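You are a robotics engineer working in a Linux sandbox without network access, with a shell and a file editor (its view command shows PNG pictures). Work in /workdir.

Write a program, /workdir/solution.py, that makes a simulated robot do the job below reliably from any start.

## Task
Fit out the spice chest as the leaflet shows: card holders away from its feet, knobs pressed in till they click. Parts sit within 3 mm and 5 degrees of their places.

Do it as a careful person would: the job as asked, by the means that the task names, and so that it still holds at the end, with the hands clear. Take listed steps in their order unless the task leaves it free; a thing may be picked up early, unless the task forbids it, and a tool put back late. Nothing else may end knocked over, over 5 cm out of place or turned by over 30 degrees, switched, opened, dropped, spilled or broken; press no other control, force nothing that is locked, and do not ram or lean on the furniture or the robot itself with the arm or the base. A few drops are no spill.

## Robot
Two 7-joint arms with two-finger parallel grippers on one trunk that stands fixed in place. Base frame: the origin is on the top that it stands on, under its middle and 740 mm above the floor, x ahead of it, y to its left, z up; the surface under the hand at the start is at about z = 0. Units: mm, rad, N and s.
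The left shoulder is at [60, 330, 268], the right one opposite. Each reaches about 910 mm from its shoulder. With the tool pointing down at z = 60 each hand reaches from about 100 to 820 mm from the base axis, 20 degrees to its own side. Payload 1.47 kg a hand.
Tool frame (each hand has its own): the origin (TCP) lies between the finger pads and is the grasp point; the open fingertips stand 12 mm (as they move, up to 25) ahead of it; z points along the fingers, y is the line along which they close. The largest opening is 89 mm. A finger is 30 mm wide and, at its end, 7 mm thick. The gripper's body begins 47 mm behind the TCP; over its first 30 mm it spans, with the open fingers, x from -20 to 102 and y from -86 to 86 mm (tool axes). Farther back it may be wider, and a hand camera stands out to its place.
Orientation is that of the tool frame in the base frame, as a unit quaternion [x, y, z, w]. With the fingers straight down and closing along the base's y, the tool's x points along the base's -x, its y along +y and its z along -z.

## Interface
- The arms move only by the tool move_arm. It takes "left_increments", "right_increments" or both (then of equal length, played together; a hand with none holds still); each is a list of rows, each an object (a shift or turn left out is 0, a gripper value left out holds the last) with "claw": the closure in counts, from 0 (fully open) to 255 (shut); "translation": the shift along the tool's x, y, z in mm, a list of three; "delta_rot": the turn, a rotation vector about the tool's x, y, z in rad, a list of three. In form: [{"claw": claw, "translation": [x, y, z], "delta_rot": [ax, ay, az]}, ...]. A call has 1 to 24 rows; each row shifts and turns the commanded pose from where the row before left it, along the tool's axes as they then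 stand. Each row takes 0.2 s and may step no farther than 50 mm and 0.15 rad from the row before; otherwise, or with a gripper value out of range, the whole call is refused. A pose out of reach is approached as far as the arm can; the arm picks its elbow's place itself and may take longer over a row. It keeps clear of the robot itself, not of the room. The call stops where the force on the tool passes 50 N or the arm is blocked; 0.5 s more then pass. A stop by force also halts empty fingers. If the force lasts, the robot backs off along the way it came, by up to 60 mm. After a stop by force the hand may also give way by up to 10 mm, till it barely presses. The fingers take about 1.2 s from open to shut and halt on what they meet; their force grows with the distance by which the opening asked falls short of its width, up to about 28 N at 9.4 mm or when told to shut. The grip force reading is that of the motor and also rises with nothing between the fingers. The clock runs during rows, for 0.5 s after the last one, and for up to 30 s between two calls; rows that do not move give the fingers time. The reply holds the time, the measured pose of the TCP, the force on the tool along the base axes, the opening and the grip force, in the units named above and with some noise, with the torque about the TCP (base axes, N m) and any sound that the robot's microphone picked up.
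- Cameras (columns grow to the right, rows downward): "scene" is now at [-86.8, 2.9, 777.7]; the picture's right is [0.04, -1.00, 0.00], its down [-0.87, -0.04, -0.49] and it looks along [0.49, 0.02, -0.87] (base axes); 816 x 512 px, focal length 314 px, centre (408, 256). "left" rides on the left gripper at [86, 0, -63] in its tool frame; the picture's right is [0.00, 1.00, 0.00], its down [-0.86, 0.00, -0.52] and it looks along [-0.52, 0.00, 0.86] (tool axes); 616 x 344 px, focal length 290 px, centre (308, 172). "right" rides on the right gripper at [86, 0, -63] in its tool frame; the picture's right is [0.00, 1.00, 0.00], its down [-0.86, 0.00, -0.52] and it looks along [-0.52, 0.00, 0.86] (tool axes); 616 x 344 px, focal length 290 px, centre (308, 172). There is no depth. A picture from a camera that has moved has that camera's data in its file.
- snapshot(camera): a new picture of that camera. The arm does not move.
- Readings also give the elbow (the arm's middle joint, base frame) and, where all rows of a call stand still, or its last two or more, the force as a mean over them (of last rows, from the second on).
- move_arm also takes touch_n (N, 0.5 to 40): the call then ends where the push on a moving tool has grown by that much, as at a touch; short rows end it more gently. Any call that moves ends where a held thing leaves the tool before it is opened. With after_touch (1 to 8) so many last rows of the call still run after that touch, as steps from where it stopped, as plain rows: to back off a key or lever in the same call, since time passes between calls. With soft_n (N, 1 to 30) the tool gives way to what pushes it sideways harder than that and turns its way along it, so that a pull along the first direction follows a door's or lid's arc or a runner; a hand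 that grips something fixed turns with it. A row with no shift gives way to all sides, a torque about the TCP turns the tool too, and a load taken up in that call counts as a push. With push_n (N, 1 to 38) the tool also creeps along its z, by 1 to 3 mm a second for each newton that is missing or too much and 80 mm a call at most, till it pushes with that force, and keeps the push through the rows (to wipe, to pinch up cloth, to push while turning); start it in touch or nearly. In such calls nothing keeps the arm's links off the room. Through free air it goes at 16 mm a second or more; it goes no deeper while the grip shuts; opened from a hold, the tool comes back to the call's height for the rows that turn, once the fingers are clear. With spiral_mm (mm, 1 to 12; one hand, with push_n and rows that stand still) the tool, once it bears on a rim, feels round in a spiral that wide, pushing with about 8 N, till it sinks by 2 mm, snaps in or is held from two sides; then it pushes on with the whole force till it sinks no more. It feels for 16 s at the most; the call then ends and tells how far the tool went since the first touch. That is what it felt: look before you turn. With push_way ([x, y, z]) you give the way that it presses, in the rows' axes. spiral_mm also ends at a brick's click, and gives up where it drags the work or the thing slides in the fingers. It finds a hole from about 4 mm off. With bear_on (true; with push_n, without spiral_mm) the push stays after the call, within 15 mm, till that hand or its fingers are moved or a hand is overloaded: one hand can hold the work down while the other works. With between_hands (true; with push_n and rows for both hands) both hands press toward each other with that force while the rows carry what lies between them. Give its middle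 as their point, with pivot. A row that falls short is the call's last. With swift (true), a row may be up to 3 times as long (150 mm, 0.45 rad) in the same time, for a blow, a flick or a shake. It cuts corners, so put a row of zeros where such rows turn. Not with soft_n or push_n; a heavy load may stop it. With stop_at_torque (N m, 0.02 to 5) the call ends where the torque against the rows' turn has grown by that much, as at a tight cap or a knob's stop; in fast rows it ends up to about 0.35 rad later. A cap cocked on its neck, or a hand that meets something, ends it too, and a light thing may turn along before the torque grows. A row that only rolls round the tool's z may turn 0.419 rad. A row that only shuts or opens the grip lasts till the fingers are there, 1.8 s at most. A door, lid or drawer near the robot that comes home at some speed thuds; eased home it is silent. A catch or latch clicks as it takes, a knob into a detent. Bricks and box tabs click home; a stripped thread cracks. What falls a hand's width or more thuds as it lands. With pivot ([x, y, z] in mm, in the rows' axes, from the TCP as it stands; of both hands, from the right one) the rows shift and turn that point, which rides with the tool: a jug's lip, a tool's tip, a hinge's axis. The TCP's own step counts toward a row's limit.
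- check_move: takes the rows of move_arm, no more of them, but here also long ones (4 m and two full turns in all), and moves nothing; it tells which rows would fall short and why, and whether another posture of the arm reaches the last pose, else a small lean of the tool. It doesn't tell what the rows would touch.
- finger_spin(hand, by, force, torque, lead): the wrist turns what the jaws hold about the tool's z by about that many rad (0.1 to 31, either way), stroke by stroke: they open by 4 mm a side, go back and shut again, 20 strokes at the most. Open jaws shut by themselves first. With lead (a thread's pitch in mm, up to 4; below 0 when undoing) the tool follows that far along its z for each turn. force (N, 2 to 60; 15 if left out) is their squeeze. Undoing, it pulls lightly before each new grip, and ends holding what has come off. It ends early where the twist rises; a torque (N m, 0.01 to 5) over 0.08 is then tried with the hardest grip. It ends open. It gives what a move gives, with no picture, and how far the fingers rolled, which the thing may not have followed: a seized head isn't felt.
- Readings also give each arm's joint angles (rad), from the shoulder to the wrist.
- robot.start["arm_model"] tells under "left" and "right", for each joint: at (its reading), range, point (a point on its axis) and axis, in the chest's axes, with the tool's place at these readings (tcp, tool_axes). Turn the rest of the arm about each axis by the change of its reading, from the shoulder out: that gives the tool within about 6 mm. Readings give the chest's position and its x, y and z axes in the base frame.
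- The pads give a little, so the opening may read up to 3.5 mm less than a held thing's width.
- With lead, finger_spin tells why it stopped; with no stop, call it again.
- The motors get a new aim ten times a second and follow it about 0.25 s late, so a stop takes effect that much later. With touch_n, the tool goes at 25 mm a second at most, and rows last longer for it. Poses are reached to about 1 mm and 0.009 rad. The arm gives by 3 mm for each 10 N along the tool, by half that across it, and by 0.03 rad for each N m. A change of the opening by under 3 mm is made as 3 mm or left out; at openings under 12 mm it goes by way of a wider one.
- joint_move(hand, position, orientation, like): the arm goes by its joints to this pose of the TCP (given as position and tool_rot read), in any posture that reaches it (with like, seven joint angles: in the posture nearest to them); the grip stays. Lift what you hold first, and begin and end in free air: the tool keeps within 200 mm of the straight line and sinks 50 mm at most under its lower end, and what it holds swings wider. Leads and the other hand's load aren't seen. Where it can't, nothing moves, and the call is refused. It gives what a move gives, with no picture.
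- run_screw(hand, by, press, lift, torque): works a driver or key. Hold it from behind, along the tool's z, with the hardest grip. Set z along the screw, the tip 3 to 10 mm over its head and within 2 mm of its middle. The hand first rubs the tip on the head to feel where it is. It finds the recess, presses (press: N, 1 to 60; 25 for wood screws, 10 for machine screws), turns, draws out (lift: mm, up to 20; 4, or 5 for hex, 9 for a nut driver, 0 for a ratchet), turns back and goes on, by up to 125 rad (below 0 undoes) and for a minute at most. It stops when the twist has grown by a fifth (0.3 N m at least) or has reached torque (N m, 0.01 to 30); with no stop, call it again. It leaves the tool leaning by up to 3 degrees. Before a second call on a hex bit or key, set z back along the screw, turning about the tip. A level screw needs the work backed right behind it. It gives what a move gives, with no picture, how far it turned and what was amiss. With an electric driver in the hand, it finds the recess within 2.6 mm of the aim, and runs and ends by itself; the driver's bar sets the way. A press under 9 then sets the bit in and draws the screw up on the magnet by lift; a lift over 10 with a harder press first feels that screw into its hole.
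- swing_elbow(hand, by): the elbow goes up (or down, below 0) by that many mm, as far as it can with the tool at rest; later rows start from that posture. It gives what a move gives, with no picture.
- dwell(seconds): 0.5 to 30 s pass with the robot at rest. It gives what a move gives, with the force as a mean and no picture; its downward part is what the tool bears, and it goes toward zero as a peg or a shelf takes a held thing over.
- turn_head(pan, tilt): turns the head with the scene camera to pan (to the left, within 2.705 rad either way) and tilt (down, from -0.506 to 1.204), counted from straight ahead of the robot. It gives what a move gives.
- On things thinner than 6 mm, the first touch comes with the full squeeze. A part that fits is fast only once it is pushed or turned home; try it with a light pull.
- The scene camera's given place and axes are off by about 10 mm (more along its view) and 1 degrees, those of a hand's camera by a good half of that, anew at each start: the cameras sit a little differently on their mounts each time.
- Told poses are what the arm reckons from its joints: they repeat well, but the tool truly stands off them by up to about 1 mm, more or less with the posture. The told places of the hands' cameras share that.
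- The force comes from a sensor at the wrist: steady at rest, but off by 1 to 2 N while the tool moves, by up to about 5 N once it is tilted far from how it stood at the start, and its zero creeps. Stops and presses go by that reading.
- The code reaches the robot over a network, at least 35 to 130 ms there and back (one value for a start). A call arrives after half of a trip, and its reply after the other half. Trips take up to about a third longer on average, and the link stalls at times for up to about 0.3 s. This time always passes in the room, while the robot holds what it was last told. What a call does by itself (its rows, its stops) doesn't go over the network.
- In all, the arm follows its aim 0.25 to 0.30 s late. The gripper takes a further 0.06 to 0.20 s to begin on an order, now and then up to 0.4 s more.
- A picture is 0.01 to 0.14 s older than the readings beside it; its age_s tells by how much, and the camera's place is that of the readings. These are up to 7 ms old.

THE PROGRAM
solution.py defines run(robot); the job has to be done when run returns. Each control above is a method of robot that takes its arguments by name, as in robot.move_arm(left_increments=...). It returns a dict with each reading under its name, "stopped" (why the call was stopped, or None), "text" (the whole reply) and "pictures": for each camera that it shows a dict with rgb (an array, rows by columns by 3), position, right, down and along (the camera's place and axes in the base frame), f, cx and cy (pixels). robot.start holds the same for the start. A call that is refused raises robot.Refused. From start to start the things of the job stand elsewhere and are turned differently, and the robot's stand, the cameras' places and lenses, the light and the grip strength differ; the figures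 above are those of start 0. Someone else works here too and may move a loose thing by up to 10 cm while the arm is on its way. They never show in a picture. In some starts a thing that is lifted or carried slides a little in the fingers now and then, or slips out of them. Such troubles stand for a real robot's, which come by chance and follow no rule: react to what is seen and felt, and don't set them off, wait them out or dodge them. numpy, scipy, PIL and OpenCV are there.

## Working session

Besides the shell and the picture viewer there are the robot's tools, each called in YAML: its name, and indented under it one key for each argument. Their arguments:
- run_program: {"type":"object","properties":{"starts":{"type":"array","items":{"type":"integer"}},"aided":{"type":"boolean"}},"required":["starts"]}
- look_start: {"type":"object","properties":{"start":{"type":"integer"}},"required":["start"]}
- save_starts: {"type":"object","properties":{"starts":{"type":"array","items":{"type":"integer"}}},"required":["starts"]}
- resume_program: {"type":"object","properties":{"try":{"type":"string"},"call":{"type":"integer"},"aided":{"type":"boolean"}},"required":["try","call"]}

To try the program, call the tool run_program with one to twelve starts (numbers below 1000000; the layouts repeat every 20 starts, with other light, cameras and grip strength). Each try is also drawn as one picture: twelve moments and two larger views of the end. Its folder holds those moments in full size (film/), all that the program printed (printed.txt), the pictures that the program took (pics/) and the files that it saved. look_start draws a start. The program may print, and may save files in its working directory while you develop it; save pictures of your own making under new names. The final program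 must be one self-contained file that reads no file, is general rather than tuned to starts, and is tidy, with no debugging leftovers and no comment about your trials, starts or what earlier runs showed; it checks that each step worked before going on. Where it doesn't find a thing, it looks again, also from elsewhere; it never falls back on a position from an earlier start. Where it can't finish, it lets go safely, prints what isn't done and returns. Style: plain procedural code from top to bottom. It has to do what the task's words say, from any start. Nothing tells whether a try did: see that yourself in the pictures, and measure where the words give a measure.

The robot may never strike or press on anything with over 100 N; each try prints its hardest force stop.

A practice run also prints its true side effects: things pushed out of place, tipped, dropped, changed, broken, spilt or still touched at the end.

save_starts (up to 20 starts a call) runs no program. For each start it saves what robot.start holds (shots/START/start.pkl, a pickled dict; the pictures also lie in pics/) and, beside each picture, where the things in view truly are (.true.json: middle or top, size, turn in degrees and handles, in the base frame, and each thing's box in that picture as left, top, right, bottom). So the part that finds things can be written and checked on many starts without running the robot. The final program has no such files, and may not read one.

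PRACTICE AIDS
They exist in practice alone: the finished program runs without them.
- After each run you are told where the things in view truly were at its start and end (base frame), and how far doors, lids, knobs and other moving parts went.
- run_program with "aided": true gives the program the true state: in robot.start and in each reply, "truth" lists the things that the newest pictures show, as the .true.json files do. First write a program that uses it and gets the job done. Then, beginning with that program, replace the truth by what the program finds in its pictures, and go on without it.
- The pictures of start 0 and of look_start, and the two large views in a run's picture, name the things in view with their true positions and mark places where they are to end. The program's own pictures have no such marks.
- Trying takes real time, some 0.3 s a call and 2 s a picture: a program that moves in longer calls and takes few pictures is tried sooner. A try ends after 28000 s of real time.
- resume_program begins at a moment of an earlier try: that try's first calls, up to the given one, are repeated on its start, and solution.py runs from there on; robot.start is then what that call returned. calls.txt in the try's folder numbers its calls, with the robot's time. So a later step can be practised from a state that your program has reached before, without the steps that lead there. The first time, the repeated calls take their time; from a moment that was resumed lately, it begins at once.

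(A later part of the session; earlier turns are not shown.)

```bash
cd /workdir && cat src/3_motion.py src/4_vision.py
```

```text
# ---------------------------------------------------------------- moving

def order(control, **arguments):
    """Calls a control and keeps its readings."""
    reply = getattr(S["robot"], control)(**arguments)
    S["reply"] = reply
    S["clicks"] += any(word in str(reply.get("heard")) for word in ("snap", "click"))
    for thing in THINGS:
        if thing["hand"]:
            thing["pose"] = tool(thing["hand"]) @ thing["held"]
    if reply["stopped"] and "as was asked" not in reply["stopped"]: log("   STOP:", reply["stopped"][:130]) #D
    return reply


def tool(hand):
    T = shift(*S["reply"][hand + "_position"])
    T[:3, :3] = Rotation.from_quat(S["reply"][hand + "_tool_rot"]).as_matrix()
    return T


def joints(hand):
    return np.array(S["reply"][hand + "_joint angles"])


def opening(hand):
    return S["reply"][hand + "_grip_width"]


def force(hand):
    return np.array(S["reply"].get(hand + "_mean force", S["reply"][hand + "_contact_force"]))


def load_of(hand):
    return next((thing for thing in THINGS if thing["hand"] == hand), None)


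def check_load(hand):
    thing = load_of(hand)
    if thing and ("left the tool" in (S["reply"]["stopped"] or "") or opening(hand) < 2):
        thing["hand"] = None
        raise Lost(f"the {thing['kind']} slipped out of the fingers")


def between(A, B, pace=45.0):
    """Poses on the straight way from A to B, each no more than one row from the last."""
    spin = rotation_vector(inv(A) @ B)
    count = int(max(apart(A, B)[0] / pace, np.linalg.norm(spin) / 0.14)) + 1
    way = []
    for share in np.arange(1, count + 1) / count:
        way.append(A @ twist(np.r_[0, 0, 0, spin * share]))
        way[-1][:3, 3] = A[:3, 3] + (B - A)[:3, 3] * share
    return way


def glide(hand, *poses, pace=30.0, rest=0, **options):
    """Moves the tool straight through the poses. Gives the reason why it stopped short, if it did."""
    way = [S["aim"][hand]]
    for pose in poses:
        way += between(way[-1], pose, pace)
    steps = [inv(a) @ b for a, b in zip(way, way[1:])] + [np.eye(4)] * rest
    rows = [{"translation": step[:3, 3].tolist(), "delta_rot": rotation_vector(step).tolist()} for step in steps]
    for first in range(0, len(rows), 24):
        stopped = order("move_arm", **{hand + "_increments": rows[first:first + 24]}, **options)["stopped"]
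        S["aim"][hand] = tool(hand) if stopped or "soft_n" in options else way[-1]
        check_load(hand)
        if stopped:
            return stopped
    return None


def set_fingers(hand, width):
    claw = int(np.clip(round((OPEN - width) / 0.349), 0, 255))
    order("move_arm", **{hand + "_increments": [{"claw": claw}]})


def arm_gap(hand, q, solids):
    return clearance(arm_balls(S["arms"][hand], q)[1], solids)


def reach(hand, goals, solids):
    """The best posture for each tool pose and its cost, which is infinite where there is none."""
    arm = S["arms"][hand]
    best, costs = np.zeros((len(goals), 7)), np.full(len(goals), np.inf)
    for swivel in (0.0, 0.5, -0.5, 1.0, -1.0):
        todo = np.flatnonzero(costs > abs(swivel) + 0.3)
        if not len(todo):
            break
        q, good = postures(arm, goals[todo], swivel)
        todo, q = todo[good], q[good]
        if len(todo):
            gap = arm_gap(hand, q, solids)
            spare = np.minimum(q - arm["range"][:, 0], arm["range"][:, 1] - q).min(1)
            cost = (abs(swivel) + np.where(gap > 12, 2 * (1 - gap / 60) ** 2, np.inf) + 6 * np.maximum(0.4 - spare, 0)
                    + 4 * np.maximum(0.95 - q[:, 3], 0) + 3 * np.maximum(0.4 - np.abs(q[:, 5]), 0))
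            better = cost < costs[todo]
            best[todo[better]], costs[todo[better]] = q[better], cost[better]
    return best, costs


def route(hand, goal):
    """Postures that lead to the goal posture with the arm, the hand and its load clear of everything."""
    arm, solids, start = S["arms"][hand], obstacles(hand, other=joints(OTHER[hand])), joints(hand)
    balls, load = hand_balls(opening(hand)), load_of(hand)
    if load:
        balls = np.vstack([balls, part_balls(load["kind"], load["held"])])

    def gaps(q):
        T, links = arm_balls(arm, q)
        return np.minimum(clearance(links, solids, 40), clearance(carried(T, balls), solids, 40))

    def free(a, b):
        q = np.linspace(a, b, int(np.abs((b - a) * [1, 1, 1, 1, 0.5, 0.5, 0.3]).max() / 0.03) + 3)
        need = np.minimum(*[least + 60 * np.abs(q - end)[:, :4].max(1) for end, least in zip((start, goal), ends)])
        return all((gaps(q[part]) >= np.minimum(need[part], 30)).all() for part in (slice(3, None, 7), slice(None))
                   if len(q[part]))

    ends = np.minimum(gaps(np.array([start, goal])) - 3, 20)
    if free(start, goal):
        return [start, goal]
    chance = np.random.default_rng(0)
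    for spread in (0.25, 0.5, 0.9):
        vias = start + (goal - start) * chance.random((300, 1)) + chance.normal(0, spread, (300, 7)) * [1, 1, 1, 1, .5, .5, .3]
        vias = vias[((vias > arm["range"][:, 0] + 0.15) & (vias < arm["range"][:, 1] - 0.15)).all(1)]
        T = forward(arm, vias)[0]
        vias = vias[(vias[:, 3] > 0.8) & (vias[:, 3] < 2.7) & (T[:, 2, 2] < -0.3) & (gaps(vias) >= 40)]
        vias = vias[np.argsort(np.linalg.norm(vias - start, axis=1) + np.linalg.norm(vias - goal, axis=1))][:30]
        outward = [via for via in vias if free(start, via)]
        for via in outward:
            if free(via, goal):
                return [start, via, goal]
        for second in [via for via in vias if free(via, goal)][:6]:
            for first in outward[:6]:
                if free(first, second):
                    return [start, first, second, goal]
    raise Trouble("no free way for the arm")


def legs(arm, a, b):
    """Splits a swing until the tool keeps close to the straight line in each piece."""
    path = forward(arm, np.linspace(a, b, 9))[0][:, :3, 3]
    bow = path - np.linspace(path[0], path[-1], 9)
    if np.abs(b - a)[:6].max() < 1.2 and abs(b - a)[6] < 2.8 and np.abs(bow).max() < 80 and bow[:, 2].min() > -25:
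        return [b]
    return legs(arm, a, (a + b) / 2) + legs(arm, (a + b) / 2, b)


def travel(hand, goal, pose=None):
    """Swings the arm to a posture; pose is the exact tool pose that it stands for."""
    arm = S["arms"][hand]
    for _ in range(4):
        way = route(hand, goal)
        stops = [q for a, b in zip(way, way[1:]) for q in legs(arm, a, b)]
        for q in stops:
            T = pose if pose is not None and q is stops[-1] else forward(arm, q)[0][0]
            try:
                stopped = order("joint_move", hand=hand, position=T[:3, 3].tolist(), like=q.tolist(),
                                orientation=Rotation.from_matrix(T[:3, :3]).as_quat().tolist())["stopped"]
            except S["robot"].Refused as refusal:
                log("   refused", str(refusal)[:200], q) #D
                raise Trouble(f"the {hand} arm cannot swing there") from refusal
            S["aim"][hand] = tool(hand) if stopped else T
            check_load(hand)
            if np.abs(joints(hand) - q).max() > 0.2: log("   posture off", joints(hand) - q, q) #D
            if stopped:
                raise Trouble(f"the {hand} arm met something")
            if np.abs(joints(hand) - q).max() > 0.2:
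                break
        else:
            return
    raise Trouble(f"the {hand} arm does not take the posture")


def go(hand, pose):
    """Brings the tool to a pose by a free way, with the other arm parked."""
    q, cost = reach(hand, pose[None], obstacles(hand))
    if not np.isfinite(cost[0]):
        raise Trouble("out of reach")
    park(OTHER[hand])
    travel(hand, q[0], pose)


def park(hand):
    if np.abs(joints(hand) - PARKED).max() > 0.15:
        travel(hand, PARKED)


# ---------------------------------------------------------------- fitting models to pictures

COLOURS = (None, "grey", "white", "wood", "dark", "red", "other")
PLANAR = np.array([15, 15, 1e-3, 1e-5, 1e-5, 0.2])   # how far a standing thing's pose may give in a fit


def ramp(value, zero, one):
    return np.clip((value - zero) / (one - zero), 0, 1)


def picture_from(camera, shot):
    """A picture with its camera's pose, its edges and how well each pixel matches each colour."""
    told = shift(*shot["position"])
    told[:3, :3] = Rotation.from_matrix(np.transpose([shot["right"], shot["down"], shot["along"]])).as_matrix()
    rgb = cv2.GaussianBlur(np.asarray(shot["rgb"], np.float32), (0, 0), 0.7)
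    value = rgb.mean(2)
    warm, yellow = np.log((rgb[..., 0] + 4) / (rgb[..., 1] + 4)), np.log((rgb[..., 1] + 4) / (rgb[..., 2] + 4))
    grey = (np.abs(warm - 0.04) < 0.14) & (np.abs(yellow - 0.04) < 0.14) & (value > 60) & (value < 200)
    cast = [np.median(np.r_[part[grey][::5], np.full(500, usual)]) for part, usual in ((warm, 0.09), (yellow, 0.1), (value, 130))]
    warm, yellow, light = warm - cast[0], yellow - cast[1], value / cast[2]
    hue, strength = np.degrees(np.arctan2(yellow, warm)), np.hypot(warm, yellow)
    colours = [np.zeros_like(value),
               ramp(strength, 0.2, 0.1),
               ramp(strength, 0.25, 0.15) * ramp(light, 1.1, 1.3),
               np.maximum(ramp(strength, 0.08, 0.16) * ramp(hue, 42, 52) * ramp(hue, 120, 100),
                          ramp(light, 1.25, 1.4) * ramp(yellow - warm, 0.03, 0.08)),
               ramp(strength, 0.1, 0.22) * ramp(hue, 18, 28) * ramp(hue, 62, 50) * ramp(light, 1.05, 0.8),
               ramp(strength, 0.22, 0.36) * ramp(hue, 36, 29) * ramp(hue, -10, 0) * ramp(light, 0.2, 0.3),
               np.maximum(ramp(strength, 0.15, 0.25), ramp(light, 1.3, 1.45))]
    across, down = (cv2.Sobel(rgb, cv2.CV_32F, *way, scale=0.125) for way in ((1, 0), (0, 1)))
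    slopes = np.dstack([(across * across).sum(2), 2 * (across * down).sum(2), (down * down).sum(2)])
    slopes /= (slopes[..., 0] + slopes[..., 2] + (0.05 * (value + 40)) ** 2)[..., None]
    picture = {"camera": camera, "told": told, "pose": told @ twist(S["mount"][camera]), "f": shot["f"], "rgb": rgb,
               "centre": np.array([shot["cx"], shot["cy"]]) - 0.5, "colours": np.dstack(colours), "slopes": slopes}
    if camera in HANDS:
        picture["robot"] = hand_solids(camera)[:4] + hand_solids(OTHER[camera])
    else:
        picture["robot"] = [solid(np.eye(4), (-90, 30, -25, 25, 0, 280))] + [
            solid(shift(*ball[:3]), (0,) * 6, 0.9 * ball[3]) for hand in HANDS for ball in robot_balls(hand, joints(hand))]
    return picture


def look(camera):
    return picture_from(camera, S["robot"].snapshot(camera=camera)["pictures"][camera])


def hand_solids(hand):
    """What a hand hides in a picture: its fingers, then its body and its camera."""
    tip, half = tip_reach(opening(hand)), opening(hand) / 2
    boxes = [(-16, 16, *sorted((side * (half + 1), side * (half + thick))), -47, tip - back)
             for side in (-1, 1) for thick, back in ((7, 0), (14, 11))]
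    boxes += [(-14, 14, -half - 48, half + 48, -70, tip - 48), (-45, 45, -55, 55, -260, -47), (45, 113, -17, 17, -115, -65)]
    return [solid(tool(hand), box, 1.5) for box in boxes]


def pixels(picture, points):
    """Where points in the camera's axes show in its picture."""
    return points[..., :2] / np.maximum(points[..., 2:], 1) * picture["f"] + picture["centre"]


def within(picture, at, border=3):
    return ((at >= border) & (at <= np.array(picture["rgb"].shape[1::-1]) - 1 - border)).all(-1)


def sample(image, at, way=cv2.INTER_LINEAR):
    at = at.astype(np.float32)
    return cv2.remap(image, at[..., 0], at[..., 1], way, borderMode=cv2.BORDER_REPLICATE)


def unhidden(eye, points, solids, grow=0.0):
    """Which points the eye sees past the solids."""
    clear = np.ones(len(points), bool)
    if not len(points):
        return clear
    middle = points.mean(0)
    spread = np.linalg.norm(points - middle, axis=1).max()
    sight = np.linspace(eye, middle, 12)
    for into, half, radius in solids:
        half = half + radius + grow - 0.05
        if np.linalg.norm(np.maximum(np.abs(apply(into, sight)) - half, 0), axis=1).min() < spread + 50:
            start = apply(into, eye)
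            way = apply(into, points) - start + 1e-9
            one, other = (-half - start) / way, (half - start) / way
            enter, leave = np.minimum(one, other).max(1), np.maximum(one, other).min(1)
            clear &= (enter >= leave) | (enter > 1) | (leave < 0)
    return clear


def hiders(picture, without=None):
    return picture["robot"] + [one for thing in THINGS if thing is not without and thing["kind"] != "clutter"
                               for one in solids_of(thing["kind"], thing["pose"])]


@functools.cache
def box_model(kind):
    """Points on a shape's edges with their directions, and points on its skin with their colours."""
    boxes = SHAPES[kind]
    low, high = (np.array([box[first:6:2] for box in boxes], float) for first in (0, 1))
    size = np.linalg.norm(high.max(0) - low.min(0))

    def colour_at(points):
        found = np.zeros(len(points), int)
        for box, a, b in zip(boxes, low, high):
            found[((points > a) & (points < b)).all(1)] = COLOURS.index(box[6])
        return found

    def spaced(a, b, step):
        count = max(round((b - a) / step), 1)
        return a + (np.arange(count) + 0.5) * (b - a) / count

    edges, skin = [], []
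    for (box, a, b), axis in itertools.product(zip(boxes, low, high), range(3)):
        along, u, v = np.roll(np.eye(3), -axis, 0) * [[1], [0.1], [0.1]]
        grid = [spaced(a[i], b[i], size / 55) if i == axis else (a[i], b[i]) for i in range(3)]
        points = np.array(list(itertools.product(*grid)))
        q = [colour_at(points + s * u + t * v) for s in (-1, 1) for t in (-1, 1)]
        flat = ((q[0] == q[1]) & (q[2] == q[3])) | ((q[0] == q[2]) & (q[1] == q[3]))
        edges += [np.r_[point, along] for point in points[~flat]]
        grid = [(a[i], b[i]) if i == axis else spaced(a[i], b[i], size / 9) for i in range(3)]
        points = np.array(list(itertools.product(*grid)))
        bare = colour_at(points + 0.1 * along) * colour_at(points - 0.1 * along) == 0
        skin += [np.r_[point, COLOURS.index(box[6])] for point in points[bare]]
    for x, y, z, radius in BORES.get(kind, []):
        edges += [(x + radius * np.cos(t), y + radius * np.sin(t), z, -np.sin(t), np.cos(t), 0) for t in np.arange(16) * np.pi / 8]
    skin = np.array(skin)
    if kind in DRAWERS:
        card = DEPTHS[kind] / 2 - 8.7
        skin = skin[(skin[:, 2] < 0) | (np.abs(skin[:, 0]) > 15) | (np.abs(skin[:, 1] - card) > 6)]
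        skin = np.vstack([skin, [(x, card + y, 1, COLOURS.index("white")) for x in range(-10, 11, 4) for y in (-1.5, 1.5)]])
    return np.unique(np.round(edges, 3), axis=0), skin


@functools.cache
def knob_model():
    """A grid of points on the knob with their normals."""
    length = np.r_[0, np.cumsum(np.linalg.norm(np.diff(KNOB, axis=0), axis=1))]
    line = np.column_stack([np.interp(np.arange(0, length[-1], 0.5), length, column) for column in KNOB.T])
    dz, dr = unit(np.gradient(line, axis=0)).T
    angle = np.arange(48) * np.pi / 24

    def turned(z, r):
        return np.dstack([np.outer(r, np.cos(angle)), np.outer(r, np.sin(angle)), np.outer(z, np.ones(48))])

    return turned(*line.T), turned(-dr, dz)


# Points on the outline of the open fingers, with its direction there, in tool axes.
FINGER_EDGES = np.array([point for s in (-1, 1) for point in (
    [(x, 44.4 * s, 10.2, 1, 0, 0) for x in range(-11, 12)] + [(-14.5, 44.4 * s, z, 0, 0, 1) for z in range(-16, 9)]
    + [(15.8, 51.4 * s, z / 2, 0, 0, 1) for z in range(4, 17)] + [(14.2, y / 4 * s, 10.85, 0, 1, 0) for y in range(188, 200)])])


def outward(kind, eye):
    """The edges and the skin of a shape that face an eye, all in the shape's axes."""
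    if kind == "fingers":
        return FINGER_EDGES, None
    if kind != "knob":
        own = [solid(np.eye(4), box) for box in SHAPES[kind]]
        return [part[unhidden(eye, part[:, :3], own)] for part in box_model(kind)]
    points, normals = knob_model()
    facing = ((eye - points) * normals).sum(2) > 0
    rim = (facing != np.roll(facing, 1, 1)) | (facing != np.vstack([facing[:1], facing[:-1]]))
    rays = unit(points[rim] - eye)
    probes = (points[rim] + 0.5 * normals[rim])[:, None] + np.arange(-25.0, 25)[:, None] * rays[:, None]
    free = (np.hypot(probes[..., 0], probes[..., 1]) >= np.interp(probes[..., 2], *KNOB.T)).all(1)
    skin = 0.8 * points[::3, ::4][facing[::3, ::4]] + [0, 0, 2]
    return (np.hstack([points[rim], unit(np.cross(normals[rim], rays))])[free],
            np.c_[skin, np.full(len(skin), COLOURS.index("dark"))])


def image_normals(picture, seen, edges):
    at = pixels(picture, apply(seen, edges[:, :3]))
    along = unit(pixels(picture, apply(seen, edges[:, :3] + 0.1 * edges[:, 3:])) - at)
    return at, np.c_[-along[:, 1], along[:, 0]]


def scores(picture, kind, pose, solids, shifts=np.zeros((1, 3))):
    """How well edges and colours match with the shape at each shift from the pose, and how much of it shows."""
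    eye, seen = picture["pose"][:3, 3], inv(picture["pose"]) @ pose
    total, shown = 1, 0
    for part in outward(kind, apply(inv(pose), eye)):
        part = part[::len(part) // 130 + 1] if len(shifts) > 1 else part
        at = pixels(picture, apply(seen, part[:, :3]) + (shifts @ picture["pose"][:3, :3])[:, None])
        shows = within(picture, at) & unhidden(eye, apply(pose, part[:, :3]), solids)
        column, row = np.where(shows, np.moveaxis(at, 2, 0) + 0.5, 0).astype(int)
        if part.shape[1] == 6:
            x, y = image_normals(picture, seen, part)[1].T
            match = (picture["slopes"][row, column] * np.c_[x * x, x * y, y * y]).sum(2)
        else:
            match = picture["colours"][row, column, part[:, 3].astype(int)]
        total *= np.sqrt(np.where(shows, match, 0.4).mean(1).clip(0))
        shown += 0.5 * shows.mean(1)
    return total, shown


def search(picture, kind, poses, span, solids, plane=np.eye(3)[:2]):
    """The best match among the poses, each shifted by up to span in a plane: its score and pose."""
    best = (0.0, poses[0])
    for pose in poses:
        step = max(1.5 * np.linalg.norm(pose[:3, 3] - picture["pose"][:3, 3]) / picture["f"], span / 12)
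        steps = np.arange(-round(span / step), round(span / step) + 1) * step
        shifts = np.array(list(itertools.product(steps, steps))) @ plane
        match = scores(picture, kind, pose, solids, shifts)[0]
        if match.max() > best[0]:
            best = (match.max(), shift(*shifts[match.argmax()]) @ pose)
    return best


def edge_near(picture, at, normals, width):
    """The nearest clear edge across each point: its offset in pixels, and whether there is one."""
    steps = np.arange(-width - 1, width + 1.01, 0.5)
    profile = sample(picture["rgb"], at[:, None] + steps[:, None] * normals[:, None], cv2.INTER_CUBIC)
    slope = np.linalg.norm(profile[:, 2:] - profile[:, :-2], axis=2)
    before, peak, after = slope[:, :-2], slope[:, 1:-1], slope[:, 2:]
    merit = np.where((peak >= before) & (peak > after), peak * np.exp(-(steps[2:-2] / width) ** 2), 0)
    pick = np.arange(len(at)), merit.argmax(1)
    offset = steps[2:-2][pick[1]] + 0.25 * (before - after)[pick] / np.minimum((before - 2 * peak + after)[pick], -1e-6)
    return offset, (merit[pick] > 0) & (peak[pick] > 0.035 * (profile.mean((1, 2)) + 60))


def fit(views, give, widths=(4, 2.5, 1.5, 1.5)):
    """Adjusts parameters, each free by about its give, until the shapes' edges lie on those of the pictures.

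    A view is a picture, a kind, the solids that may hide it, and its pose in the camera's axes as a function
    of the parameters. Gives the parameters and the share of the edge points that were found in place.
    """
    x = np.zeros(len(give))
    for width in widths:
        pairs, count = [], 0
        for picture, kind, solids, seen in views:
            T = seen(x)
            edges = outward(kind, inv(T)[:3, 3])[0]
            at, normals = image_normals(picture, T, edges)
            shows = within(picture, at) & unhidden(picture["pose"][:3, 3], apply(picture["pose"] @ T, edges[:, :3]), solids)
            if shows.any():
                edges, at, normals, count = edges[shows], at[shows], normals[shows], count + shows.sum()
                offset, found = edge_near(picture, at, normals, width * (3 if kind == "fingers" else 1))
                pairs.append((picture, seen, edges[found, :3], normals[found], ((at * normals).sum(1) + offset)[found]))
        if not pairs:
            return x, 0.0

        def misses(y):
            return np.concatenate([(pixels(picture, apply(seen(y), points)) * normals).sum(1) - where
                                   for picture, seen, points, normals, where in pairs])

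        miss = misses(x)
        J = np.column_stack([(misses(x + 1e-3 * nudge) - miss) * 1e3 for nudge in np.diag(give)])
        step = np.zeros(len(x))
        for _ in range(6):
            weight = 1 / (1 + ((miss + J @ step) / (0.25 * width)) ** 2)
            step = -np.linalg.solve(J.T @ (weight[:, None] * J) + np.eye(len(x)), J.T @ (weight * miss) + x / give)
        x = x + step * give
    S["last fit"] = pairs, x #D
    return x, (np.abs(miss + J @ step) < 0.8).sum() / count


def nudged(pose, step):
    """The pose moved by a step along, and turned about, the room's axes through its own origin."""
    T = twist(np.r_[0, 0, 0, step[3:]]) @ pose
    T[:3, 3] = pose[:3, 3] + step[:3]
    return T


def refine(picture, kind, pose, solids, give=PLANAR, **options):
    into = inv(picture["pose"])
    x, share = fit([(picture, kind, solids, lambda x: into @ nudged(pose, x))], give, **options)
    return nudged(pose, x), share


def match_near(picture, kind, poses, span, solids):
    """Searches coarsely, then finely, then fits. Gives the score, how much shows, and the pose."""
    pose = search(picture, kind, poses, span, solids)[1]
    pose = search(picture, kind, turns(pose, range(-6, 7, 2)), 5, solids)[1]
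    pose = refine(picture, kind, pose, solids)[0]
    score, shown = scores(picture, kind, pose, solids)
    return score[0], shown[0], pose


def patches(picture, colour, height, size, solids, least=0.45):
    """Places at a height where a patch of about this size and colour shows that nothing known accounts for."""
    step = max(size / 8, 2.5)
    grid = np.dstack(np.meshgrid(np.arange(-100, 1100, step), np.arange(-750, 750, step), [height])).astype(float)
    at = pixels(picture, apply(inv(picture["pose"]), grid))
    match = sample(np.ascontiguousarray(picture["colours"][..., COLOURS.index(colour)]), at) * within(picture, at)
    match[match > 0] *= unhidden(picture["pose"][:3, 3], grid[match > 0], solids, 3.0)
    match = cv2.GaussianBlur(match, (0, 0), 0.3 * size / step, borderType=cv2.BORDER_CONSTANT)
    tops = (match >= cv2.dilate(match, np.ones((7, 7)))) & (match > least)
    return grid[tops][np.argsort(-match[tops])]


def turns(pose, degrees):
    return [nudged(pose, np.radians([0, 0, 0, 0, 0, angle])) for angle in degrees]
```

```bash
cd /workdir && cat src/5_finding.py
```

```text
# ---------------------------------------------------------------- finding things

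FIXTURES = ("chest", "back board", "leaflet", "rack", "block")
HEAD_VIEWS = ((0.0, 1.0), (0.6, 1.0), (-0.6, 1.0), (0.0, 0.7))
LOOSE = np.array([6, 6, 4, 0.02, 0.02, 0.05])   # how far a pose may give where the camera is in doubt
SURE = 0.62                                     # the least score of a true match


def view_of(point, distance, hands=HANDS, earlier=(), without=None, across=None, slope=60):
    """Takes a hand picture of a point from about this slope, from another side than the earlier pictures.

    If asked, it looks across a given direction. The other arm parks, unless it holds a part.
    """
    leans = [(0, 0), (20, 0), (-20, 0), (0, 20), (0, -20), (30, 0), (30, 25), (30, -25), (-40, 0), (0, 40), (0, -40), (-80, 0)]
    options = []
    for hand in hands:
        eye, busy = S["eye"][hand] @ twist(S["mount"][hand]), load_of(OTHER[hand])
        poses = np.array([turn("z", yaw) @ turn("y", pitch) @ turn("x", roll) @ DOWN
                          for yaw in range(0, 360, 30) for pitch, roll in leans])
        poses[:, :3, 3] = point - apply(poses @ eye, [[0, 0, distance]])[:, 0]
        cameras, solids = poses @ eye, obstacles(hand, other=joints(OTHER[hand]) if busy else PARKED)
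        q, cost = reach(hand, poses, solids)
        cost[clearance(carried(poses, hand_balls(opening(hand))), solids) < 25] = np.inf
        cost += (np.maximum(np.abs(np.degrees(np.arcsin(-cameras[:, 2, 2])) - slope) - 8, 0) / 10
                 + 0.15 * np.abs(q - joints(hand)).max(1) + 1.5 * (1 + poses[:, 2, 2]))
        for picture in earlier:
            cost += 4 * np.exp(-np.linalg.norm(rotation_vector(inv(picture["pose"]) @ cameras), axis=1) ** 2)
        if across is not None:
            cost += 4 * (unit(cameras[:, :2, 2]) @ across[:2]) ** 2
        around = point + 12 * np.array([[1, 0, 0], [-1, 0, 0], [0, 1, 0], [0, -1, 0]])
        screens = hiders({"robot": hand_solids(OTHER[hand]) if busy else []}, without)
        for k in np.argsort(cost)[:30]:
            hidden = 1 - unhidden(cameras[k, :3, 3], around, screens).mean()
            options.append((cost[k] + 4 * hidden, hand, q[k], poses[k]))
    for cost, hand, q, pose in sorted(options, key=lambda option: option[0])[:4]:
        if np.isfinite(cost):
            with contextlib.suppress(Trouble):
                if not load_of(OTHER[hand]):
                    park(OTHER[hand])
                travel(hand, q, pose)
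                return look(hand)
            log("   view failed") #D
    raise Trouble("no view of that place")


def head_view(pan, tilt):
    for hand in HANDS:
        park(hand)
    order("turn_head", pan=pan, tilt=tilt)
    return look("scene")


def near(places, point, distance):
    return [place for place in places if np.linalg.norm(place[:2] - point[:2]) < distance]


def find_fixture(picture, kind):
    """Looks for the chest, or for one of the things that stand round it. Gives score, share shown and pose."""
    solids = hiders(picture)
    chest = next((thing["pose"] for thing in of_kind("chest")), None)
    if kind == "chest":
        places = near(patches(picture, "dark", 60, 130, solids), np.zeros(2), 750)[:3]
        guesses = [(turns(shift(*place[:2]), range(0, 180, 10)), 36) for place in places]
    elif kind == "back board":
        guesses = [([chest @ turn("z", side) @ shift(y=y) for y in range(350, 700, 100)], 60) for side in (0, 90, 180, 270)]
    elif kind == "leaflet":
        stands = [board["pose"] @ shift(x, -250) @ turn("x", 62) for board in of_kind("back board") for x in range(-240, 241, 120)]
        guesses = [(turns(stand, range(-15, 16, 3)), 66) for stand in stands]
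    else:
        kind, height, size = ("full rack", 30, 120) if kind == "rack" else (kind, 18, 70)
        places = near(patches(picture, "wood", height, size, solids), chest[:3, 3], 500)[:8]
        guesses = [(turns(shift(*place[:2]), heading(chest) + np.array([0, 90])), 0.45 * size) for place in places]
    matches = [match_near(picture, kind, poses, span, solids) for poses, span in guesses]
    return max(matches, key=lambda match: match[0], default=(0.0, 0.0, None))


def note_fixtures(picture):
    for kind in FIXTURES:
        if not of_kind(kind) and (kind == "chest" or of_kind("chest")):
            score, shown, pose = find_fixture(picture, kind)
            log("fixture", kind, score, shown, None if pose is None else (pose[:3, 3], round(heading(pose), 1))) #D
            if score > (0.5 if kind in ("leaflet", "back board") else SURE + 0.05):
                new_thing(kind, pose)
                for y in RACK_SLOTS * (kind == "rack"):
                    new_thing("short divider", pose @ shift(0, y, RIM))


def along_sight(picture, place, height):
    """The point at a height that shows where the place does."""
    eye = picture["pose"][:3, 3]
    return eye + (place - eye) * (eye[2] - height) / (eye[2] - place[2])


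def floors(picture, place, height):
    """The heights of the tops on which a thing of this height may lie, on the line of sight to a place."""
    found = [0.0]
    for kind, top in (("chest", RIM), ("block", 18.0), ("rack", 6.0)):
        for thing in of_kind(kind):
            x, y, _ = apply(inv(thing["pose"]), along_sight(picture, place, top + height))
            left, right, front, back = SHAPES[kind][0][:4]
            found += [top] * bool(left < x < right and front < y < back)
    return found


def recognise(picture, kinds, place, span, solids, rests):
    """Matches for a part of these kinds with its middle in line with a place: score, pose and kind of each."""
    found = []
    for kind in kinds:
        rounds = []
        for rest in [resting(kind, tipped) for tipped in RESTS[kind][rests]]:
            height, sector = apply(rest, MIDDLE[kind])[2], 90 if kind == "knob" else 180
            for floor, first in itertools.product(floors(picture, place, height), range(0, 360, sector)):
                spot = shift(*along_sight(picture, place, floor + height)[:2], floor)
                rounds.append([spot @ turn("z", yaw) @ rest for yaw in range(first, first + sector, 12)])
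        for block in of_kind("block") * (kind == "knob"):
            rounds += [[block["pose"] @ shift(*hole)] for hole in BLOCK_HOLES
                       if near([apply(block["pose"], hole)], along_sight(picture, place, 32), span + 6)]
        for poses in rounds:
            score, _, pose = match_near(picture, kind, poses, span if len(poses) > 1 else 4, solids)
            found.append((score - oddness(kind, pose), pose, kind))
    return found


def oddness(kind, pose):
    """A match must be clearly better to count for a part that lies in an unusual way."""
    return 0.0 if pose[2, 2] > 0.1 else 0.08 if kind == "knob" else 0.03


def likeliest(matches):
    return max(matches, key=lambda match: match[0], default=(0.0, None, None))


def note_parts(picture, kinds, around=None):
    """Adds the parts of these kinds that the picture shows and that are not known yet.

    Without a place to look round, it looks only for parts that lie in the usual way.
    """
    solids, chest = hiders(picture), of_kind("chest")[0]["pose"][:3, 3]
    if "knob" in kinds:
        places, span = list(patches(picture, "dark", 10, 18, solids, 0.35)), 6
        places += [apply(block["pose"], hole) + KNOB_HEAD * UP for block in of_kind("block") for hole in BLOCK_HOLES]
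        if around is not None:
            places += near(patches(picture, "dark", RIM + 10, 18, solids), chest, 110)
    elif around is None:
        places, span = patches(picture, "red", 70, 45, solids, 0.35) - 33 * UP, 14
    else:
        places, span = patches(picture, "other", 25, 60, solids, 0.4), 24
    places = [place for place in near(places, chest, 620) if (clearance_of(place, obstacles("left")[1:4]) > 40)]
    if around is not None:
        places = sorted(places, key=lambda place: np.linalg.norm(place - around))[:12 if "knob" in kinds else 4]
    for place in places[:20]:
        solids = hiders(picture)
        if unhidden(picture["pose"][:3, 3], place[None], solids)[0]:
            score, pose, kind = likeliest(recognise(picture, kinds, place, span, solids, slice(1 if around is None else None)))
            log("   part?", kind, score, place, None if pose is None else (pose[:3, 3], pose[2, :3])) #D
            if score > SURE - 0.05:
                new_thing(kind, pose)["score"] = score


def clearance_of(point, solids):
    return clearance(np.r_[point, 0][None, None], solids, 200)[0]


def note_clutter(picture):
    """Takes whatever else is big and stands near the work for an obstacle."""
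    forget(*of_kind("clutter"))
    for place in near(patches(picture, "other", 0, 80, hiders(picture), 0.6), of_kind("chest")[0]["pose"][:3, 3], 800):
        new_thing("clutter", shift(*along_sight(picture, place, 45)[:2]))


def locate_chest(picture, pose, span, heights=(0, 3, -3, 6, -6)):
    """Where the chest seems to be in one picture: the share of its edges that were found, and its pose."""
    solids = hiders(picture, of_kind("chest")[0])
    best = (0.0, pose)
    for height in heights:
        if best[0] < 0.8:
            guess = match_near(picture, "chest", [raised(pose, height)], span, solids)[2]
            best = max(best, refine(picture, "chest", guess, solids, LOOSE)[::-1], key=lambda match: match[0])
    return best


def correct_camera(camera, pictures, poses, free):
    """Finds how a camera really sits on its mount, from the chest, which seemed to be at the poses, and the fingers.

    The unknowns are the mount, the chest's pose and, for each picture, the arm's small error.
    """
    chest, count = of_kind("chest")[0], len(pictures)
    give = np.r_[np.array([5, 5, 6, 0.012, 0.012, 0.012]) * (1 if camera in HANDS else 1.8), free,
                 np.tile([0.2, 0.2, 0.2, 0.0006, 0.0006, 0.0006], count)]
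    corners = list(itertools.product((-98, 98), (-65, 71), (0, RIM)))

    def seen(k, x):
        return inv(pictures[k]["told"] @ twist(x[:6] + x[12 + 6 * k:18 + 6 * k])) @ nudged(chest["pose"], x[6:12])

    def misses(x):
        return np.concatenate([x] + [(pixels(picture, apply(seen(k, x * give), corners))
                                      - pixels(picture, apply(inv(picture["pose"]) @ poses[k], corners))).ravel() * 2
                                     for k, picture in enumerate(pictures)])

    rough = least_squares(misses, np.zeros(len(give)), loss="soft_l1", max_nfev=30).x * give
    views = [(picture, "chest", hiders(picture, chest), lambda x, k=k: seen(k, rough + x)) for k, picture in enumerate(pictures)]
    if camera in HANDS:
        views += [(picture, "fingers", [], lambda x: inv(S["eye"][camera] @ twist((rough + x)[:6]))) for picture in pictures]
    x, share = fit(views, give, (4, 3, 2.5, 2, 1.5))
    log("camera", camera, (rough + x)[:6] * [1, 1, 1, 100, 100, 100], "chest", (rough + x)[6:12] * [1, 1, 1, 57, 57, 57], "share", share) #D
    S["mount"][camera], chest["pose"] = (rough + x)[:6], nudged(chest["pose"], (rough + x)[6:12])


def calibrate(hand, first):
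    """Looks at the chest from several sides. The first hand to do so also tells at which end its feet are."""
    chest, pictures, matches = of_kind("chest")[0], [], []
    flips = [np.eye(4), shift(y=6) @ turn("z", 180)][:1 + first]
    for distance in (280, 240, 240, 240, 280, 320, 260):
        if len(matches) < 4:
            pictures.append(view_of(apply(chest["pose"], [0, 0, 60]), distance, [hand], pictures, chest))
            found = [locate_chest(pictures[-1], chest["pose"] @ flip, 30) for flip in flips]
            log("   chest view", hand, np.array([f[0] for f in found])) #D
            if max(share for share, _ in found) > 0.65:
                matches.append((pictures[-1], found))
    if len(matches) < 2:
        raise Trouble(f"the {hand} hand's camera does not show the chest")
    way = int(np.argmax(np.sum([[share for share, _ in found] for _, found in matches], 0)))
    chest["pose"] = chest["pose"] @ flips[way]
    correct_camera(hand, [picture for picture, _ in matches], [found[way][1] for _, found in matches],
                   PLANAR if first else PLANAR / 25)


def read_rack():
    """Tells which divider stands in each slot of the rack, and which way round."""
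    rack, pictures = of_kind("rack")[0], []
    ways = (("long divider", 0), ("short divider", 0), ("short divider", 180))
    dividers = of_kind(*DIVIDERS)
    votes, fits = np.zeros((len(dividers), 3)), [(0.0, thing["pose"]) for thing in dividers]
    while len(pictures) < 2 or (len(pictures) < 4 and np.diff(np.sort(votes))[:, 1].min() < 0.08):
        pictures.append(view_of(apply(rack["pose"], [0, 0, 40]), 250, HANDS, pictures, rack, rack["pose"][:3, 0]))
        for k, thing in enumerate(dividers):
            solids = hiders(pictures[-1], thing)
            found = [match_near(pictures[-1], kind, turns(thing["pose"], [angle]), 16, solids) + (angle,) for kind, angle in ways]
            score, _, pose, angle = max(found, key=lambda match: match[0])
            thing["pose"] = pose @ turn("z", -angle)
            fits[k] = max(fits[k], (score, thing["pose"]), key=lambda match: match[0])
            votes[k] += [scores(pictures[-1], kind, thing["pose"] @ turn("z", angle), solids)[0][0] for kind, angle in ways]
    log("rack", votes.ravel() / len(pictures)) #D
    for thing, vote, (score, pose) in zip(dividers, votes, fits):
        kind, angle = ways[vote.argmax()]
        thing.update(kind=kind, pose=pose @ turn("z", angle), sure=True)
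        if score < SURE:
            forget(thing)


def survey():
    """Finds the chest and all round it, and learns how the cameras sit."""
    pictures = []
    for pan, tilt in HEAD_VIEWS:
        if len(of_kind(*FIXTURES)) < len(FIXTURES):
            pictures.append(head_view(pan, tilt))
            note_fixtures(pictures[-1])
    if not of_kind("chest"):
        raise Trouble("no chest in sight")
    chest = of_kind("chest")[0]
    for k, hand in enumerate(sorted(HANDS, key=lambda hand: apart(chest["pose"], shift(*S["arms"][hand]["shoulder"]))[0])):
        calibrate(hand, k == 0)
    picture = head_view(*HEAD_VIEWS[0])
    correct_camera("scene", [picture], [locate_chest(picture, chest["pose"], 36)[1]], PLANAR / 100)
    THINGS[:] = [chest]
    for picture in [picture] + pictures:
        picture["pose"] = picture["told"] @ twist(S["mount"]["scene"])
        note_fixtures(picture)


def glance(kinds):
    """Brings the list of the loose parts up to date from a picture of the whole bench."""
    S["bench"] = picture = head_view(*HEAD_VIEWS[0])
    for thing in loose(*DRAWERS, "knob"):
        solids = hiders(picture, thing)
        score, shown, _ = match_near(picture, thing["kind"], [thing["pose"]], 4, solids)
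        if score < SURE - 0.05 and shown > 0.7:
            log("   gone", thing["kind"], score, shown, thing["pose"][:3, 3]) #D
            forget(thing)
    for group in (DRAWERS, ("knob",)):
        if len(of_kind(*group)) < sum(COUNTS[kind] for kind in group) and (group == DRAWERS or group == kinds):
            note_parts(picture, group)
    note_clutter(picture)


def inspect(thing):
    """Takes a close look at a loose part, in doubt from several sides, and corrects what is known of it."""
    kinds = DRAWERS if thing["kind"] in DRAWERS else (thing["kind"],)
    pictures, found, best = [], [], likeliest([])
    for enough in (0.8, 0.74, 0):
        try:
            pictures.append(view_of(middle_of(thing), 150 if "knob" in kinds else 210, HANDS, pictures, thing, slope=68))
        except Trouble:
            break
        for rests in (slice(1), slice(1, None)):
            if likeliest(found)[0] < 0.8 or rests.start is None:
                found += recognise(pictures[-1], kinds, middle_of(thing), 20, hiders(pictures[-1], thing), rests)
        best = likeliest([(np.mean([search(picture, kind, [pose], 3, hiders(picture, thing))[0] for picture in pictures])
                           - oddness(kind, pose), pose, kind) for _, pose, kind in found])
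        log("inspect", thing["kind"], "->", best[2], best[0], likeliest(found)[0], best[1][:3, 3], best[1][2, :3], round(heading(best[1]))) #D
        if best[0] > enough or likeliest(found)[0] < SURE - 0.1:
            break
    if best[0] > SURE - 0.04:
        thing.update(pose=best[1], kind=best[2], sure=True)
    else:
        forget(thing)
    return thing["sure"]


def searching_views(around):
    """Pictures of the bench, first with the head, then with the hands, beginning where the head cannot see."""
    chest = of_kind("chest")[0]["pose"][:3, 3]
    spots = np.array(list(itertools.product(range(0, 950, 25), range(-600, 601, 25), [10.0])))
    room = clearance(np.c_[spots, np.zeros(len(spots))][:, None], obstacles("left")[1:])
    spots = spots[(room > 12) & (np.linalg.norm(spots - chest, axis=1) < 600)]
    for board in of_kind("back board"):
        spots = spots[apply(inv(board["pose"]), spots)[:, 1] < 0]

    def shown(picture):
        return (within(picture, pixels(picture, apply(inv(picture["pose"]), spots)), 25)
                & unhidden(picture["pose"][:3, 3], spots, hiders(picture), 8.0))

    picture = head_view(*HEAD_VIEWS[0])
    spots = spots[np.argsort(np.linalg.norm(spots - around, axis=1) + 250 * shown(picture))]
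    yield picture
    for _ in range(16):
        if len(spots):
            try:
                picture = view_of(spots[0], 280, slope=70)
            except Trouble:
                spots = spots[np.linalg.norm(spots - spots[0], axis=1) > 80]
                continue
            far = np.linalg.norm(spots - picture["pose"][:3, 3], axis=1) > 450
            spots = spots[(far | ~shown(picture)) & (np.linalg.norm(spots - spots[0], axis=1) > 30)]
            yield picture


def find(kind):
    """A loose part of this kind, seen from close by. Searches the bench if none is known."""
    kinds = DRAWERS if kind in DRAWERS else (kind,)
    around = S.get("last seen", of_kind("chest")[0]["pose"][:3, 3])
    views = searching_views(around)
    while True:
        for thing in sorted(loose(*kinds), key=lambda thing: (thing["kind"] != kind, thing["fails"], -thing["score"])):
            if (thing["sure"] or inspect(thing)) and thing["kind"] == kind:
                return thing
        picture = next(views, None)
        if picture is None:
            raise Trouble(f"no {kind} is to be found")
        note_parts(picture, kinds, around)
```

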